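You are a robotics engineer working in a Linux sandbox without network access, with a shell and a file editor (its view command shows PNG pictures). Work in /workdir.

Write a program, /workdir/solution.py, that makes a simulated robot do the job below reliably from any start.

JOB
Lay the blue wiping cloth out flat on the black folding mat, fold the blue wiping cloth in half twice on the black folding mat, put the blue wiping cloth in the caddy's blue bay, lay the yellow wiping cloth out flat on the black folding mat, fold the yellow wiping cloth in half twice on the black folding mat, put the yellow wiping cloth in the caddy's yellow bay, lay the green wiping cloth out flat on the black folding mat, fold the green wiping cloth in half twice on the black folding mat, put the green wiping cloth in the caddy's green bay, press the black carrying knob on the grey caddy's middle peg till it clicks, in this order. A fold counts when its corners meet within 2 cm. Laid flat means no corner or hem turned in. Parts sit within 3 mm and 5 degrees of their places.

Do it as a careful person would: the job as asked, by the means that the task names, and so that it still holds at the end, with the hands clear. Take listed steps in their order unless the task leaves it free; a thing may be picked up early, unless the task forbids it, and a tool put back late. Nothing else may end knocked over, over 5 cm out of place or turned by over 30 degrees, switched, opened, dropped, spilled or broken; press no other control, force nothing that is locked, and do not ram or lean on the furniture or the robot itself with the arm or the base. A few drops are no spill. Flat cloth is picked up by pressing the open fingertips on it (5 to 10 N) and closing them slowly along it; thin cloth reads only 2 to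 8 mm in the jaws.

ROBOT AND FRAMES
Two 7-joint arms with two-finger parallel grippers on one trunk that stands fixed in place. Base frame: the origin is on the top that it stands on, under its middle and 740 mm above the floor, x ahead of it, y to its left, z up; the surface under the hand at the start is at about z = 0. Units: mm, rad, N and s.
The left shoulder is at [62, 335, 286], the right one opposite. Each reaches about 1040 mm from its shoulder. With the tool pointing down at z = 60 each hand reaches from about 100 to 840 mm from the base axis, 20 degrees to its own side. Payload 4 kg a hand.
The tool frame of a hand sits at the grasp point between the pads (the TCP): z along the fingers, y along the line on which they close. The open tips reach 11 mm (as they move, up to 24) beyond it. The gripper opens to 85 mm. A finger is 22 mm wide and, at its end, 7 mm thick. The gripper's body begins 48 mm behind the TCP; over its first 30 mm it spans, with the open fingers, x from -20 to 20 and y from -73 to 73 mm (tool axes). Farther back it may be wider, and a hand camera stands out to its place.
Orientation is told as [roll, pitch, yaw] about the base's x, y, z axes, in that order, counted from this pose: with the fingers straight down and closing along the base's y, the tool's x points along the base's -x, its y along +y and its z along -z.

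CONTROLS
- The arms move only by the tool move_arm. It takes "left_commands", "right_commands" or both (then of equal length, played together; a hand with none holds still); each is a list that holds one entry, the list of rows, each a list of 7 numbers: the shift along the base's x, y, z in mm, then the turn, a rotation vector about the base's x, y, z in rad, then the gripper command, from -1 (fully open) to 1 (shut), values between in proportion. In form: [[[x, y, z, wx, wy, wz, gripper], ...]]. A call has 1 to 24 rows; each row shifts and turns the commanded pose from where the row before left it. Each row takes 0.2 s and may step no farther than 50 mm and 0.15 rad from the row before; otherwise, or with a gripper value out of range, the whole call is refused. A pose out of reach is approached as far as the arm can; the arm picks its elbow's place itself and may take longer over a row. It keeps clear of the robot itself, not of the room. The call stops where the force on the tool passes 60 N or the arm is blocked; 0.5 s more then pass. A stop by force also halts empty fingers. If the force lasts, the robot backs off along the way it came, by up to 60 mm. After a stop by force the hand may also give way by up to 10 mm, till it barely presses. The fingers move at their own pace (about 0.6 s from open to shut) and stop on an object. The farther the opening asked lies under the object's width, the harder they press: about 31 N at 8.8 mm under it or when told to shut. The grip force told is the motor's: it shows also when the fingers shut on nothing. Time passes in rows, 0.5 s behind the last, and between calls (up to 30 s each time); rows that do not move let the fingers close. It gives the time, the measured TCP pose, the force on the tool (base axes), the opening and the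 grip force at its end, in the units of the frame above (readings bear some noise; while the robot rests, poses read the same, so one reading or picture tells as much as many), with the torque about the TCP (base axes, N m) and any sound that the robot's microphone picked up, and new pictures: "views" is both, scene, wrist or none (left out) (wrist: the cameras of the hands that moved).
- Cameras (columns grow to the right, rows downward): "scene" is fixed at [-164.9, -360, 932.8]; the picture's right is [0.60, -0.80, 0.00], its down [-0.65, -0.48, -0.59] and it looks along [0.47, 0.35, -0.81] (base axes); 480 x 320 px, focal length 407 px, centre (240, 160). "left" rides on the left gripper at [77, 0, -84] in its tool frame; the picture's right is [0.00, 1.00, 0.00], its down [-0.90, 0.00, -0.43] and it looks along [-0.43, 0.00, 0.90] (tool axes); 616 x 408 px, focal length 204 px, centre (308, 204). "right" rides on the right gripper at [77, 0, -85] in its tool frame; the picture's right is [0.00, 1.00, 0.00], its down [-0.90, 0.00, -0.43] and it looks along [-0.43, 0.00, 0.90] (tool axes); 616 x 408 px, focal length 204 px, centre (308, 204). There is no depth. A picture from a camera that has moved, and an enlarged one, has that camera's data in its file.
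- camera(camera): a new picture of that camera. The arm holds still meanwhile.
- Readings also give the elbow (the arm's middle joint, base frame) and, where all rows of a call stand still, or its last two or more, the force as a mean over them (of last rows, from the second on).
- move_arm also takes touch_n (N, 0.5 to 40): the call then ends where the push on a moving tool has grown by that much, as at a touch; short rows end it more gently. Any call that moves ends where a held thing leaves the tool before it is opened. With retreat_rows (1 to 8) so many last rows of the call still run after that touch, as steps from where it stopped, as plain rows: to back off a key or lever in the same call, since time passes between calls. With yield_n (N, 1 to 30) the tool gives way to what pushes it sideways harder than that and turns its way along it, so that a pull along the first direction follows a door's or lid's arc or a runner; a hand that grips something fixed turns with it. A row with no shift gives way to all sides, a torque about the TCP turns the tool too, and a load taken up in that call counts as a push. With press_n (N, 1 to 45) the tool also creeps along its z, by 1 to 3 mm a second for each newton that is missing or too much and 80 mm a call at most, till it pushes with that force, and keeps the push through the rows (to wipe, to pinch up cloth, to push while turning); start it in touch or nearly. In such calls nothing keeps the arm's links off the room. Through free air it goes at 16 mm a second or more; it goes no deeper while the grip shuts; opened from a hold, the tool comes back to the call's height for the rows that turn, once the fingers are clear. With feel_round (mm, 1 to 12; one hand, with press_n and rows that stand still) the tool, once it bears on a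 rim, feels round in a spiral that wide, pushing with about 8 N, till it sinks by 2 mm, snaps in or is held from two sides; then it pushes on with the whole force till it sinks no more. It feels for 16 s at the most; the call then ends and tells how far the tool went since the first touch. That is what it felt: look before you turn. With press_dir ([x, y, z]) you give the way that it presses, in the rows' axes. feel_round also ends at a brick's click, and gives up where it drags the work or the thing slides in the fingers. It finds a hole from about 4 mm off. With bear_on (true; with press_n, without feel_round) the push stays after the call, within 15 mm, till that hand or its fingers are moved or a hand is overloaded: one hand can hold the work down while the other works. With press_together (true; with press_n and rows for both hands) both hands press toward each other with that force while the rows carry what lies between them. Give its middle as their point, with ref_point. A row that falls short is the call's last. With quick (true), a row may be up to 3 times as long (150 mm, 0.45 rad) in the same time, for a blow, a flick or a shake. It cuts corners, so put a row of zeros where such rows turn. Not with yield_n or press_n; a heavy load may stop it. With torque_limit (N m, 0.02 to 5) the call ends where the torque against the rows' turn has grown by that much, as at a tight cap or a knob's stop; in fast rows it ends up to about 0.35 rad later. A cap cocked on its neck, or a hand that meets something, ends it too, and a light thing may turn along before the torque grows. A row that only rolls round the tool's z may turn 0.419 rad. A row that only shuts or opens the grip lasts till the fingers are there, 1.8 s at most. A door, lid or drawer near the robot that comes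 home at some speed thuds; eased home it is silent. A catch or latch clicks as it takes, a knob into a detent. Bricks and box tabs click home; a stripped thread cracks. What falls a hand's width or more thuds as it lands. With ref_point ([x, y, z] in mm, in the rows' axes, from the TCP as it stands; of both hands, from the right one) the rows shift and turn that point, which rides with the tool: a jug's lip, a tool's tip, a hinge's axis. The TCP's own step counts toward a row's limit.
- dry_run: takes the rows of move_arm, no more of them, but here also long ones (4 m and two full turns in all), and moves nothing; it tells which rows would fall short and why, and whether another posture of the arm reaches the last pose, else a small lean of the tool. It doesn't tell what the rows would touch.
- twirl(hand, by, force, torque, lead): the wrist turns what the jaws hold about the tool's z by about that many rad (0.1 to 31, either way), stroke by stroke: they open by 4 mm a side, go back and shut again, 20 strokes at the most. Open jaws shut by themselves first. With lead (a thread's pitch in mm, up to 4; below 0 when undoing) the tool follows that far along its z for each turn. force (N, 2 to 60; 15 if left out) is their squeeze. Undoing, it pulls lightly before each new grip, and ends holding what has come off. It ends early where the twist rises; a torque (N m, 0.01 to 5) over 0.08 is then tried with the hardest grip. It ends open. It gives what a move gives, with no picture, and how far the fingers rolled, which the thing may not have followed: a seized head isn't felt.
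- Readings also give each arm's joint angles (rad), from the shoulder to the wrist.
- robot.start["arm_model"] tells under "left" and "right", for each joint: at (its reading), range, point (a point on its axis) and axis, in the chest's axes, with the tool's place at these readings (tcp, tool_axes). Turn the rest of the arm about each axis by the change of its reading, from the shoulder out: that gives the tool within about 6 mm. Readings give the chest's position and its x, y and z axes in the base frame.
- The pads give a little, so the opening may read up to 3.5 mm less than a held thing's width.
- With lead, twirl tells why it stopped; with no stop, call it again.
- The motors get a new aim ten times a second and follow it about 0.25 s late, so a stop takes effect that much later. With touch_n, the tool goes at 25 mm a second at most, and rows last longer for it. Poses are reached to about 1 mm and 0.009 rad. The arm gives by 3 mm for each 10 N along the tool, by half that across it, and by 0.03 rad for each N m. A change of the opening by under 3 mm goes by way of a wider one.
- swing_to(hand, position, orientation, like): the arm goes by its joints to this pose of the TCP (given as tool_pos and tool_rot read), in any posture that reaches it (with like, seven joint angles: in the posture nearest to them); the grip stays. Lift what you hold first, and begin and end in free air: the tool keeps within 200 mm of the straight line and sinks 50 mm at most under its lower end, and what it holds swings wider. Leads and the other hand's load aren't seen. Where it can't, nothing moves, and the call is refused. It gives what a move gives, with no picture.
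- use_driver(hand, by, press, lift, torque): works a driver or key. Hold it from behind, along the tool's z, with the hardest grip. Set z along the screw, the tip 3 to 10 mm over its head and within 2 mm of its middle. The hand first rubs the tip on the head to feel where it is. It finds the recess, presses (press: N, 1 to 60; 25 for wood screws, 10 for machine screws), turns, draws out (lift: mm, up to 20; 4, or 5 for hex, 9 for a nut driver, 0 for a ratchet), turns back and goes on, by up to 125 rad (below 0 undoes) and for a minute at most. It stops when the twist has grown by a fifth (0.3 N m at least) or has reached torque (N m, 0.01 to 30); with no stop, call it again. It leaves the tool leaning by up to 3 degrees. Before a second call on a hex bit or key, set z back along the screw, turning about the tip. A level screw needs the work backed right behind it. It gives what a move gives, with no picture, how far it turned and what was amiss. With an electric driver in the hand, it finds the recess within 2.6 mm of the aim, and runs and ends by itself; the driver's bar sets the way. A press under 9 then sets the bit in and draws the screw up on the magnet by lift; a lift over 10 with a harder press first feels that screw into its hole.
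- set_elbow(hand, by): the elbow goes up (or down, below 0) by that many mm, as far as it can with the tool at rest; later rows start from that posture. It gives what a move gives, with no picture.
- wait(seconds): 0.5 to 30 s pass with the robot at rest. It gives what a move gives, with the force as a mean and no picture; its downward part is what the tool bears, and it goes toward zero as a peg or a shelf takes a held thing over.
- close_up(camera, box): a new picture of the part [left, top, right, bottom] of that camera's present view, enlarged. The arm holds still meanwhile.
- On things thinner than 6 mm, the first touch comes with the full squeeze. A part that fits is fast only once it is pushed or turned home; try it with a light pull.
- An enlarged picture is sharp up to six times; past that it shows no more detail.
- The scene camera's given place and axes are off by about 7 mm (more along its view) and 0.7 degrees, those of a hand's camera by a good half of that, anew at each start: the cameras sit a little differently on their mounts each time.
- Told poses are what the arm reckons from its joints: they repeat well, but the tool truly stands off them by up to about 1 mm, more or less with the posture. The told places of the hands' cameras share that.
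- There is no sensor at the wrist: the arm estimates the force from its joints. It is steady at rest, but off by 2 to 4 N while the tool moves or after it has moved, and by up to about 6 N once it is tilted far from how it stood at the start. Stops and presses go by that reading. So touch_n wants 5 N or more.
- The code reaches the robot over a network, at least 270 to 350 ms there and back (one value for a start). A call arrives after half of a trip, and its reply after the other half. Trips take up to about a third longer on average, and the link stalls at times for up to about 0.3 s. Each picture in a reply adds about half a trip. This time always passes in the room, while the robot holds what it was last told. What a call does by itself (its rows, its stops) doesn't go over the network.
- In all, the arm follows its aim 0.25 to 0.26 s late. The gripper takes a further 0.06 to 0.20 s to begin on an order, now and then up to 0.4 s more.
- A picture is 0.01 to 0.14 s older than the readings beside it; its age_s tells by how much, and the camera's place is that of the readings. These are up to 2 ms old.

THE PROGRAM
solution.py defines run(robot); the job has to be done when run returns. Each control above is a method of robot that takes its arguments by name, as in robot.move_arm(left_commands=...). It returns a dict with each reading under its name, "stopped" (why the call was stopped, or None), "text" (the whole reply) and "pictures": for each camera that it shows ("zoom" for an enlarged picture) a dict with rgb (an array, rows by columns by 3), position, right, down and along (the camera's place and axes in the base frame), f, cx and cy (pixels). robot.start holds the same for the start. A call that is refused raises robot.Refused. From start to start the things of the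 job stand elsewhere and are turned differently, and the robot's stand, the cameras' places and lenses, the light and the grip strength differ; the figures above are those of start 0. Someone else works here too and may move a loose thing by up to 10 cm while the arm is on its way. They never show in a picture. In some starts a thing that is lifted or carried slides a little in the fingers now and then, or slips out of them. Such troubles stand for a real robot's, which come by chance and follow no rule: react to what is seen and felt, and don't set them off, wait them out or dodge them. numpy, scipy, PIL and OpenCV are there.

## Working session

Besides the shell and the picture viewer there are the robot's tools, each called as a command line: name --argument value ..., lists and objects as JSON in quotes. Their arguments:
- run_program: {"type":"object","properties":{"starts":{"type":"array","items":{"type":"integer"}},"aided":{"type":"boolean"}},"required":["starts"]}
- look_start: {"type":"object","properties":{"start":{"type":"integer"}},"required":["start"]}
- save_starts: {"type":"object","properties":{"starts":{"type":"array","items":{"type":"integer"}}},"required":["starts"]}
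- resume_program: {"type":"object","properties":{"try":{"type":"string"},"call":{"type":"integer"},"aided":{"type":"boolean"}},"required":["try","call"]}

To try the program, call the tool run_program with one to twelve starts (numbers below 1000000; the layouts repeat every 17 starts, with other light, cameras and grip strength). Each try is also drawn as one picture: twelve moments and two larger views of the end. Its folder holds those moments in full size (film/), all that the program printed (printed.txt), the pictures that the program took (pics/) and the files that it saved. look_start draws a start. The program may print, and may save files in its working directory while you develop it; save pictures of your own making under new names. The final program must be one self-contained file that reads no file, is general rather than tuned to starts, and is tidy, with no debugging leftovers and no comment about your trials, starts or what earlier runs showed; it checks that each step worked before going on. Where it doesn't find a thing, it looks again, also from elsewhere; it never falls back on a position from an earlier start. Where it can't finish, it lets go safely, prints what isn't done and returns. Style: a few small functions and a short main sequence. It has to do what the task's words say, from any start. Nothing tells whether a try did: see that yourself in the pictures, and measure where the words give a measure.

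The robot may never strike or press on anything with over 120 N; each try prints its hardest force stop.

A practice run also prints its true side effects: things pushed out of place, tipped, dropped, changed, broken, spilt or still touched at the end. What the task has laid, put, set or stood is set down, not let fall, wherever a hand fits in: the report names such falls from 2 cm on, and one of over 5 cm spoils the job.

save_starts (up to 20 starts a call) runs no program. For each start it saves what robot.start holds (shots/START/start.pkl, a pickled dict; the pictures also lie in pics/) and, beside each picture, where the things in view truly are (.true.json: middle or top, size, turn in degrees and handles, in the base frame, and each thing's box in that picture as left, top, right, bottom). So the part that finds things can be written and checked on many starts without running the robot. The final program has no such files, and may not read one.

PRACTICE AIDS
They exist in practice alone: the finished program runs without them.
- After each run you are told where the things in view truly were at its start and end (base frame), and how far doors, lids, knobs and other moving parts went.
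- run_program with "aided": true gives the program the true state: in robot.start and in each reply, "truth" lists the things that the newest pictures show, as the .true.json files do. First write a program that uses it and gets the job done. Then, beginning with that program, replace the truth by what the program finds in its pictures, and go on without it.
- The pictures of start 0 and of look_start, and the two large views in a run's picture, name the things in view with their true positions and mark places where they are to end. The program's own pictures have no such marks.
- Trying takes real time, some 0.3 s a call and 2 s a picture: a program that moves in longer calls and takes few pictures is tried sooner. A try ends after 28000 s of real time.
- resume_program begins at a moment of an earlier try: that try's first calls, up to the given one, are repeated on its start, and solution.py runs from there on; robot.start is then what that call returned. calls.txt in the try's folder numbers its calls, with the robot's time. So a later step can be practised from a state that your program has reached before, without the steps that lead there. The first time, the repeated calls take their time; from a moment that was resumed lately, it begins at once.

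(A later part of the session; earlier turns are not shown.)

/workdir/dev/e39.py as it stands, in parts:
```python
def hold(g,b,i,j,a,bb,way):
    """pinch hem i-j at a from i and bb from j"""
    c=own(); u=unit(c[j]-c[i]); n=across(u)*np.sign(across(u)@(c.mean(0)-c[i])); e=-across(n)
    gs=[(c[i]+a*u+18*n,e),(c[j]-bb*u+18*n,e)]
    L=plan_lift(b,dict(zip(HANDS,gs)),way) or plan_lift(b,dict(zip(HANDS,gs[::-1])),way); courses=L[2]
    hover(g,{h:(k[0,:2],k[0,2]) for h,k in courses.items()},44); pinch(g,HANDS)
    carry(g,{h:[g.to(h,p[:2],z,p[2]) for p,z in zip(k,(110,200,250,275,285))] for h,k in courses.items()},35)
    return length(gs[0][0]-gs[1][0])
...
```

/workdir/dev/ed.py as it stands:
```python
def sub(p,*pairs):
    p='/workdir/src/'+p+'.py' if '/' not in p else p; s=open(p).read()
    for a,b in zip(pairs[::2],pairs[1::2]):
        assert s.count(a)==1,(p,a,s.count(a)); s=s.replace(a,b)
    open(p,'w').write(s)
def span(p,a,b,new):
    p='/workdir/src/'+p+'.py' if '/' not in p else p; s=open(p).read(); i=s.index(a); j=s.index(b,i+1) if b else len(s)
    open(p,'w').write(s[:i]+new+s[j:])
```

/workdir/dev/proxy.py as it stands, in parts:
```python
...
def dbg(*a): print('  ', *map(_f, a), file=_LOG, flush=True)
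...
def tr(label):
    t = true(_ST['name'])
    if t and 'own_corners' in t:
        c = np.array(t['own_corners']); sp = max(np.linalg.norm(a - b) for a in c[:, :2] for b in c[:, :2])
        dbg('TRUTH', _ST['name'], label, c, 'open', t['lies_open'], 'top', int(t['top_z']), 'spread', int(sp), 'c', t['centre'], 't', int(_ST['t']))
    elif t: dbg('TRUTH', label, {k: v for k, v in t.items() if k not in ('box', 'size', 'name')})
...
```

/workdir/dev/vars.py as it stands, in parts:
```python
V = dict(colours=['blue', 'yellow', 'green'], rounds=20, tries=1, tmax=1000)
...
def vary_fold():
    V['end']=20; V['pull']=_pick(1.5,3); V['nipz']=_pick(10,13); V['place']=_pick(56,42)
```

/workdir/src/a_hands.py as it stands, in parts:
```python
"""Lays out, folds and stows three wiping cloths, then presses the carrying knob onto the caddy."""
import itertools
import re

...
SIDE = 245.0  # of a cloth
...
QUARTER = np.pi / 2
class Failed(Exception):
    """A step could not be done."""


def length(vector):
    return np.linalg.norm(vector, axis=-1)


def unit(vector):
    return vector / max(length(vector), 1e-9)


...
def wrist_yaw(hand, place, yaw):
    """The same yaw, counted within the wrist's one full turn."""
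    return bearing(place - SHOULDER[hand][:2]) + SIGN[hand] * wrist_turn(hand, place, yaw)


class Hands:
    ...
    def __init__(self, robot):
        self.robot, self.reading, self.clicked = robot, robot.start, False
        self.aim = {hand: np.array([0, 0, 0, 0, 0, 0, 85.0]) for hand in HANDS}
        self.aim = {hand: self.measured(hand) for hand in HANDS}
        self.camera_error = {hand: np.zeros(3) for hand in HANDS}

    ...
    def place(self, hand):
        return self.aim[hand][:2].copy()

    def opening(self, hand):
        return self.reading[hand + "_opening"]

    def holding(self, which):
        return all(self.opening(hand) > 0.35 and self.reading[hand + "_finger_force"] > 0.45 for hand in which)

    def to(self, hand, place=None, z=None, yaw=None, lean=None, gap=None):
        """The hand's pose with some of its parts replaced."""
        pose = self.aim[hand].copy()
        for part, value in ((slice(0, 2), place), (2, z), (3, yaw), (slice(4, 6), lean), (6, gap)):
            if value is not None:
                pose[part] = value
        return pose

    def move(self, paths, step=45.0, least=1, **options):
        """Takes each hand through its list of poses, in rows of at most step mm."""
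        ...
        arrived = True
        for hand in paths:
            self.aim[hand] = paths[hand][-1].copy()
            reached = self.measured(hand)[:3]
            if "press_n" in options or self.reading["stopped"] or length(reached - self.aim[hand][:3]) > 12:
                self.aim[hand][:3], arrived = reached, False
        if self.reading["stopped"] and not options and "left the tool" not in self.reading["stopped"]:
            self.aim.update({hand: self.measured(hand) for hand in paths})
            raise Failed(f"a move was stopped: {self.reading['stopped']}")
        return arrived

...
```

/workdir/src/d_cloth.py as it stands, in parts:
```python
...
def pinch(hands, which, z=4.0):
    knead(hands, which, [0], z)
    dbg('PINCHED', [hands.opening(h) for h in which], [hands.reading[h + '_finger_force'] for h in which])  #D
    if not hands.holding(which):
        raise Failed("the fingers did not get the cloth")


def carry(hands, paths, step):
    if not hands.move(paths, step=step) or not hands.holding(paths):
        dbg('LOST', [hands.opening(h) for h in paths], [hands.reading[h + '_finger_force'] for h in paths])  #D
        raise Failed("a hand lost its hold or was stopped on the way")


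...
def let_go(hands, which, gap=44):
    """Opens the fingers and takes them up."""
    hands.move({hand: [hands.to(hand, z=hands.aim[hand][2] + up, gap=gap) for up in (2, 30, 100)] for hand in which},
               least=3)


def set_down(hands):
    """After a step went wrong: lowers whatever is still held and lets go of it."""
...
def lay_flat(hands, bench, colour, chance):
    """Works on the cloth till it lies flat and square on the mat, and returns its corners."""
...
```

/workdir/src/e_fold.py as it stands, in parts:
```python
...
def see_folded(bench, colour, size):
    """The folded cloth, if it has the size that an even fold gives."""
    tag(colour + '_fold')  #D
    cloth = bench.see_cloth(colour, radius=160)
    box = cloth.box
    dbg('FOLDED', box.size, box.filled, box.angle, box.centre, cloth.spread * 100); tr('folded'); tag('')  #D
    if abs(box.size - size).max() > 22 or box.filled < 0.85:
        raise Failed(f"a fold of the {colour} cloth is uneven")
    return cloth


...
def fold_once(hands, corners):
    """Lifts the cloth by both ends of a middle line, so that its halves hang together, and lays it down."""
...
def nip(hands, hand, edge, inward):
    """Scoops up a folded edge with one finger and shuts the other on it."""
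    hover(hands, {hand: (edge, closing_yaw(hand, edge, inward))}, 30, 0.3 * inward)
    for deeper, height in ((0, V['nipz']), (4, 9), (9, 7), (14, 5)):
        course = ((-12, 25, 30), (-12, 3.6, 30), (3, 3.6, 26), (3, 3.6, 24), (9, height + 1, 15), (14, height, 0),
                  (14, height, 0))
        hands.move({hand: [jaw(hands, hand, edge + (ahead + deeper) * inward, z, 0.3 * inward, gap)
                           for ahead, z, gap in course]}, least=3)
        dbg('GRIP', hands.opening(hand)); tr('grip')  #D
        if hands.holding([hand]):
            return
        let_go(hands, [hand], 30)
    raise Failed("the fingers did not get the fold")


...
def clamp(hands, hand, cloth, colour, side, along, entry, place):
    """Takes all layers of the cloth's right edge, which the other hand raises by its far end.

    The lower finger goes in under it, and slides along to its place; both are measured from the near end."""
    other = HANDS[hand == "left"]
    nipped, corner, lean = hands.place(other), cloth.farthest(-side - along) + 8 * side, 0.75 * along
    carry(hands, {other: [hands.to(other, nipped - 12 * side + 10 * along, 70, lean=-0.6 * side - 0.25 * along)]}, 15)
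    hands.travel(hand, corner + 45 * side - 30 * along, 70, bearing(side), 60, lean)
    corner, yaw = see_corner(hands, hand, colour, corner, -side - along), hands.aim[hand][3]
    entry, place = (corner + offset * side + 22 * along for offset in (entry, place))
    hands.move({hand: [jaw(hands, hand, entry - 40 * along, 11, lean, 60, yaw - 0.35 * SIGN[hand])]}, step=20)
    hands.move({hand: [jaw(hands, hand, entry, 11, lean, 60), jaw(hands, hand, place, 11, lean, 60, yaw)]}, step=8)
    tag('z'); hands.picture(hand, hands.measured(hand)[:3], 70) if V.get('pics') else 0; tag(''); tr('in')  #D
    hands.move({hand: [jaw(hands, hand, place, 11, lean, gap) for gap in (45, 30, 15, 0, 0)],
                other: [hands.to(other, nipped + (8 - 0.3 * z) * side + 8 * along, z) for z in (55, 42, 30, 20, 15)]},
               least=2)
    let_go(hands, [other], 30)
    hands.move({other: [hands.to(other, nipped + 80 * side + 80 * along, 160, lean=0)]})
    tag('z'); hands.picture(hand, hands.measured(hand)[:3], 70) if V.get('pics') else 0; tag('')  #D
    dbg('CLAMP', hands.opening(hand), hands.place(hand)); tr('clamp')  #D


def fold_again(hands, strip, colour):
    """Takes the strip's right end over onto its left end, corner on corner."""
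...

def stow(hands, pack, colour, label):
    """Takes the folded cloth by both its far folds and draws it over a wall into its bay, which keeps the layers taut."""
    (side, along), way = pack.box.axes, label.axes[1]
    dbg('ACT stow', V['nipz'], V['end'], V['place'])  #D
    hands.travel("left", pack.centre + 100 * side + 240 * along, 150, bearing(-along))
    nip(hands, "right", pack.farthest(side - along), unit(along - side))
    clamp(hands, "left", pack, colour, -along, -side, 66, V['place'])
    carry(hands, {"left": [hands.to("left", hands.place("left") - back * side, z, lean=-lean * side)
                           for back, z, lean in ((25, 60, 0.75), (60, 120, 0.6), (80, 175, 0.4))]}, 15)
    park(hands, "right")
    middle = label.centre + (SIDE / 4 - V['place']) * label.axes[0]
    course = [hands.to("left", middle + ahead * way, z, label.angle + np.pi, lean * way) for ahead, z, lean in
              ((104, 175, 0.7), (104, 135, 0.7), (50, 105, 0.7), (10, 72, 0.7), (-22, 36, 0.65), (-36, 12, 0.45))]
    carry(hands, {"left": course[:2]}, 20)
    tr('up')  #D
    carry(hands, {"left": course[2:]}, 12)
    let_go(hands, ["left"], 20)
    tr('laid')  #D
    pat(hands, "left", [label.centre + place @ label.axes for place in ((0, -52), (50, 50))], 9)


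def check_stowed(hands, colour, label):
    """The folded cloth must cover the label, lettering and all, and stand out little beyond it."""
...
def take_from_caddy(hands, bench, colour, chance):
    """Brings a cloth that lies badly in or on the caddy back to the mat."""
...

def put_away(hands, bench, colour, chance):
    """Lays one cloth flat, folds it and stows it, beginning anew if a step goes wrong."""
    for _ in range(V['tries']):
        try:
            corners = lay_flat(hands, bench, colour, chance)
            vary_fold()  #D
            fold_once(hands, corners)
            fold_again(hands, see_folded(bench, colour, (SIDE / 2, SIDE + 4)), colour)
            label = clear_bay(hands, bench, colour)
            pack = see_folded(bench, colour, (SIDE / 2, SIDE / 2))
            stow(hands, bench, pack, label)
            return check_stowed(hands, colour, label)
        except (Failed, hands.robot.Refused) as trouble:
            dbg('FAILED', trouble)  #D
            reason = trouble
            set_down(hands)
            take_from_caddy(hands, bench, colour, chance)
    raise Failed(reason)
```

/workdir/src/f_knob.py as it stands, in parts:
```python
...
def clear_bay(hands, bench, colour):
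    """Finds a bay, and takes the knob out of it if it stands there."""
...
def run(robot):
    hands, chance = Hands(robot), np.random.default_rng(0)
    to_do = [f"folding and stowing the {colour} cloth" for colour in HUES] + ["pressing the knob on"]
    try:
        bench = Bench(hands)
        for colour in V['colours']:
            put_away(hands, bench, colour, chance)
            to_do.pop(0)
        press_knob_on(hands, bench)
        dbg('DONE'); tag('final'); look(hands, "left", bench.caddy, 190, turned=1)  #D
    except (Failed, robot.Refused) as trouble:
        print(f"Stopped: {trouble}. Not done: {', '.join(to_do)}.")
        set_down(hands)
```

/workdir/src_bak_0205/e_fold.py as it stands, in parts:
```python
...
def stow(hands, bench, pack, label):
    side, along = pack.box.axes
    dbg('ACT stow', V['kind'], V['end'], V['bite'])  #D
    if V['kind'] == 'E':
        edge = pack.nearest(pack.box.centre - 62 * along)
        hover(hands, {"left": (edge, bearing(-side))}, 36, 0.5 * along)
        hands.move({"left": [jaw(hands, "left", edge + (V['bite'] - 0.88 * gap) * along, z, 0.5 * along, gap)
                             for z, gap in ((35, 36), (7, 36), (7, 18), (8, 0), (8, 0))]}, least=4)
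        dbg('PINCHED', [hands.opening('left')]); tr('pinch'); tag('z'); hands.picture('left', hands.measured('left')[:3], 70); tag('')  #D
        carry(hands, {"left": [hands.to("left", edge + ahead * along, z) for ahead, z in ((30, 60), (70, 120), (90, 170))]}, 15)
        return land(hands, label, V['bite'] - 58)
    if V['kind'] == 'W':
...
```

```bash
cd /workdir && sed -n 1,76p src/f_knob.py; cat dev/build.sh dev/sum.py; grep -h "FOLDED" -A1 runs/08[458]*/log.txt | grep -v '^--' | paste - - | awk '$2 ~ /,2[0-9][0-9]\]/ {print $2,$3,$6}' | sort -k2 | awk '{printf "%s %s %s; ",$1,$2,$3}'
```

```text
# ---------------------------------------------------------------- the knob

def over_knob(hands, place, z, gap):
    """The left hand's pose for a knob at that place; it leans so that the elbow keeps off the room's wall."""
    return hands.to("left", place + 2 * Y, z, QUARTER, 0.27 * Y, gap)


def has_knob(hands):
    return 31 < hands.opening("left") < 39


def pick_knob(hands, bench):
    for _ in range(4):
        tag('knob', 'black carry')  #D
        knob = bench.see_knob()
        dbg('KNOB', knob); tr('knob'); tag('')  #D
        hands.move({"left": [over_knob(hands, knob, z, 56) for z in (100, 62)]})
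        if hands.move({"left": [over_knob(hands, knob, 40, 56)]}, step=5, touch_n=10) or hands.aim["left"][2] < 44:
            hands.move({"left": [hands.to("left", gap=0)]}, least=3)
            hands.move({"left": [hands.to("left", z=110)]}, step=25)
            if has_knob(hands):
                return
        let_go(hands, ["left"], 56)
    raise Failed("the knob could not be picked up")


def lower_knob(hands, place, above, lowest):
    """Brings the knob over a place and down till it bears on something."""
    hands.move({"left": [over_knob(hands, place, z, 0) for z in (110, above)]}, step=25)
    hands.move({"left": [hands.to("left", z=lowest)]}, step=3, touch_n=6)


def stand_knob_aside(hands, bench):
    """Stands the held knob in the bay that has no label."""
    lower_knob(hands, bench.caddy - sum(bench.bays.values()) @ bench.axes, 55, 36)
    let_go(hands, ["left"], 56)


def clear_bay(hands, bench, colour):
    """Finds a bay, and takes the knob out of it if it stands there."""
    for _ in range(4):
        tag('bay')  #D
        knob = bench.see_knob()
        if abs(bench.axes @ (knob - bench.caddy) - bench.bays[colour]).max() > 82:
            return bench.see_bay(colour, around(bench.caddy - 20 * Y, 70))
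        pick_knob(hands, bench)
        stand_knob_aside(hands, bench)
        tag('', colour)  #D
    raise Failed(f"the knob is in the {colour} bay")


def press_knob_on(hands, bench):
    """Sets the knob on the peg and presses till the click is heard."""
    for _ in range(5):
        pick_knob(hands, bench)
        tag('peg')  #D
        peg = bench.see_peg()
        dbg('PEG', peg); tag('')  #D
        hands.clicked = False
        lower_knob(hands, peg, 100, 72)
        for options in ({"press_n": 25, "feel_round": 6}, {"press_n": 40, "feel_round": 10}):
            if has_knob(hands) and not hands.clicked:
                hands.move({"left": [hands.measured("left")]}, least=3, press_dir=[0, 0, -1], **options)
        tr('felt')  #D
        if hands.clicked:
            return let_go(hands, ["left"], 60)
        hands.move({"left": [hands.to("left", z=110)]}, step=5)
        if has_knob(hands):
            stand_knob_aside(hands, bench)
    raise Failed("the knob did not click onto the peg")


# ---------------------------------------------------------------- the job

#!/bin/bash
cd /workdir; cat src/[a-z]_*.py dev/vars.py $1 dev/proxy.py > solution.py; python3 -m py_compile solution.py && date
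python3 /workdir/dev/lint.py
"""one line per start: sum.py 032"""
import sys,glob,re
for d in sorted(glob.glob(f'runs/{sys.argv[1]}*'),key=lambda d:int(d.split('start')[1])):
    out=[]; last=''
    for l in open(d+'/log.txt'):
        w=l.split()
        if not w: continue
        if l[0]=='#': last=' '.join(w[:3]); n=w[0]
        elif w[0]=='TRUTH' and w[2]=='see': out.append(f"|{w[1][0]}{n} {w[5][1:] if w[5][0]=='0' else w[5]}")
        elif w[0]=='SEEN': out.append(f"|{w[1][0]}{n} {w[2]}")
        elif w[0]=='ACT': out.append(w[1][:2]+':'+','.join(x.replace('.00','').replace('.50','.5') for x in w[2:]))
        elif w[0]=='SPAN': out.append('s'+w[1].split('.')[0])
        elif w[0]=='SQUARE': out.append('Q'+w[1])
        elif w[0]=='FAILED': out.append('!'+('miss' if 'did not get' in l else 'lost' if 'lost' in l else ' '.join(w[1:7])))
        elif w[0]=='EXC': out.append('EXC')
        elif w[0]=='TEXT' and re.search('blocked|limit',l): out.append('['+(re.findall(r'\(([^()]* on [^()]*)\)',l) or ['stop'])[0]+']')
        elif w[0]=='TRUTH' and w[2] in('folded','bay'): out.append(f"<{w[2]} {w[9]}>")
    print(d.split('start')[1],last,' '.join(out))
[152,258] 0.81 52.68; [146,263] 0.85 54.67; [125,257] 0.93 49.72; [125,252] 0.94 49.14; [128,252] 0.94 50.59; [127,253] 0.94 50.60; [125,252] 0.95 50.11; [125,255] 0.95 50.48; [125,254] 0.95 50.50; [127,255] 0.95 51.14; [128,255] 0.95 51.22; [128,254] 0.95 51.38; [128,255] 0.95 51.84; [128,257] 0.95 52.14; [125,247] 0.96 49.22; [124,251] 0.96 49.85; [126,251] 0.96 50.56; [125,254] 0.96 50.78; [125,255] 0.96 50.83; [125,254] 0.96 50.92; [126,253] 0.96 50.99; [126,254] 0.96 51.03; [126,253] 0.96 51.14; [126,253] 0.96 51.20; [126,253] 0.96 51.23; [126,253] 0.96 51.37; [126,256] 0.96 51.51; [125,257] 0.96 51.53; [126,255] 0.96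 51.55; [127,254] 0.96 51.58; [128,252] 0.96 51.59; [126,256] 0.96 51.65; [127,255] 0.96 51.77; [126,255] 0.96 51.86; [127,254] 0.96 51.89; [128,254] 0.96 51.89; [127,257] 0.96 52.00; [127,256] 0.96 52.17; [127,256] 0.96 52.19; [129,255] 0.96 52.79; [126,251] 0.97 50.77; [125,250] 0.97 50.95; [125,254] 0.97 51.31; [126,254] 0.97 51.44; [126,255] 0.97 51.74; [127,255] 0.97 52.48; [127,257] 0.97 52.82; 
```

```bash
cd /workdir && cat > /tmp/p.py <<'E'
exec(open('dev/ed.py').read())
span('e_fold','def put_away(','','''def fold_and_stow(hands, bench, colour, corners):
    """Folds the flat cloth and stows it; a step that misses is done again as long as the cloth lies evenly."""
    def second_fold():
        fold_again(hands, see_folded(bench, colour, (SIDE / 2, SIDE + 4)), colour)

    def into_bay():
        label = clear_bay(hands, bench, colour)
        stow(hands, bench, see_folded(bench, colour, (SIDE / 2, SIDE / 2)), colour, label)
        check_stowed(hands, colour, label)

    fold_once(hands, corners)
    steps = [second_fold, into_bay]
    for _ in range(6):
        try:
            steps[0]()
            del steps[0]
        except Missed as trouble:
            dbg('FAILED', trouble)  #D
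            set_down(hands)
        if not steps:
            return
    raise Failed(f"the fingers kept missing the {colour} cloth")


def put_away(hands, bench, colour, chance):
    """Lays one cloth flat, folds it and stows it, beginning anew if a step goes wrong."""
    for _ in range(V['tries']):
        try:
            corners = lay_flat(hands, bench, colour, chance)
            vary_fold()  #D
            return fold_and_stow(hands, bench, colour, corners)
        except (Failed, hands.robot.Refused) as trouble:
            dbg('FAILED', trouble)  #D
            reason = trouble
            set_down(hands)
            take_from_caddy(hands, bench, colour, chance)
    raise Failed(reason)
''')
sub('a_hands','''    """A step could not be done."""
''','''    """A step could not be done."""


class Missed(Failed):
    """The fingers did not get or keep their hold."""


class Stuck(Exception):
    """The arms keep meeting a force, so that it is not safe to go on."""
''','''            raise Failed(f"a move was stopped: {self.reading['stopped']}")''','''            self.stops += 1
            raise (Failed if self.stops < 4 else Stuck)(f"a move was stopped: {self.reading['stopped']}")''',
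'''self.robot, self.reading, self.clicked = robot, robot.start, False''','''self.robot, self.reading, self.clicked, self.stops = robot, robot.start, False, 0''')
sub('d_cloth','''raise Failed("the fingers did not get the cloth")''','''raise Missed("the fingers did not get the cloth")''',
'''raise Failed("a hand lost''','''raise Missed("a hand lost''',
'''    hands.move({hand: [hands.to(hand, z=hands.aim[hand][2] + up, gap=gap) for up in (2, 30, 100)] for hand in which},
               least=3)
''','''    paths = {hand: [hands.to(hand, z=hands.aim[hand][2] + up, gap=gap) for up in (2, 30, 100)] for hand in which}
    if not hands.move(paths, least=3):
        hands.move({hand: path[1:] for hand, path in paths.items()}, least=3)
''')
sub('e_fold','''raise Failed("the fingers did not get the fold")''','''raise Missed("the fingers did not get the fold")''',
'''    if abs(box.size - size).max() > 22 or box.filled < 0.85:''','''    if abs(box.size - 5 - size).max() > 9 or box.filled < 0.92:''',
'''def stow(hands, pack, colour, label):''','''def stow(hands, bench, pack, colour, label):''',
'''    (side, along), way = pack.box.axes, label.axes[1]
''','''    side, along = pack.box.axes
    way, sideways = label.axes if bench.bays[colour][0] > 0 else label.axes[::-1]
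''',
'''(SIDE / 4 - V['place']) * label.axes[0]''','''(V['place'] - SIDE / 4) * sideways
    yaw = wrist_yaw("left", middle, label.angle - QUARTER * (1 + round(way[1])))''',
'''z, label.angle + np.pi, lean * way)''','''z, yaw, lean * way)''',
'''[label.centre + place @ label.axes for place in ((0, -52), (50, 50))]''','''[middle - 52 * way, label.centre + 48 * (way + sideways)]''',
'''    dbg('CLAMP', hands.opening(hand), hands.place(hand)); tr('clamp')  #D
''','''    dbg('CLAMP', hands.opening(hand), hands.place(hand)); tr('clamp')  #D
    if not hands.holding([hand]):
        raise Missed("the fingers did not get round the layers")
''')
sub('f_knob','''    except (Failed, robot.Refused) as trouble:
        print(f"Stopped: {trouble}. Not done: {', '.join(to_do)}.")
        set_down(hands)''','''    except (Failed, Stuck, robot.Refused) as trouble:
        print(f"Stopped: {trouble}. Not done: {', '.join(to_do)}.")
        with contextlib.suppress(Failed, Stuck, robot.Refused):
            set_down(hands)''')
sub('a_hands','import itertools\n','import contextlib\nimport itertools\n')
E
python3 /tmp/p.py; echo "V['tmax']=1250; V['tries']=3" > dev/full.py; dev/build.sh dev/full.py; sed -n '/^def stow/,/^def check/p' src/e_fold.py
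```

```text
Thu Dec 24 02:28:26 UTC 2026
def stow(hands, bench, pack, colour, label):
    """Takes the folded cloth by both its far folds and draws it over a wall into its bay, which keeps the layers taut."""
    side, along = pack.box.axes
    way, sideways = label.axes if bench.bays[colour][0] > 0 else label.axes[::-1]
    dbg('ACT stow', V['nipz'], V['end'], V['place'])  #D
    hands.travel("left", pack.centre + 100 * side + 240 * along, 150, bearing(-along))
    nip(hands, "right", pack.farthest(side - along), unit(along - side))
    clamp(hands, "left", pack, colour, -along, -side, 66, V['place'])
    carry(hands, {"left": [hands.to("left", hands.place("left") - back * side, z, lean=-lean * side)
                           for back, z, lean in ((25, 60, 0.75), (60, 120, 0.6), (80, 175, 0.4))]}, 15)
    park(hands, "right")
    middle = label.centre + (V['place'] - SIDE / 4) * sideways
    yaw = wrist_yaw("left", middle, label.angle - QUARTER * (1 + round(way[1])))
    course = [hands.to("left", middle + ahead * way, z, yaw, lean * way) for ahead, z, lean in
              ((104, 175, 0.7), (104, 135, 0.7), (50, 105, 0.7), (10, 72, 0.7), (-22, 36, 0.65), (-36, 12, 0.45))]
    carry(hands, {"left": course[:2]}, 20)
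    tr('up')  #D
    carry(hands, {"left": course[2:]}, 12)
    let_go(hands, ["left"], 20)
    tr('laid')  #D
    pat(hands, "left", [middle - 52 * way, label.centre + 48 * (way + sideways)], 9)


def check_stowed(hands, colour, label):
```

```bash
cd /workdir && sed -i "s|(V\['place'\] - SIDE / 4) \* sideways|(SIDE / 4 - V['place']) * sideways|" src/e_fold.py && dev/build.sh dev/full.py
```

```text
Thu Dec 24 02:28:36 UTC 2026
```

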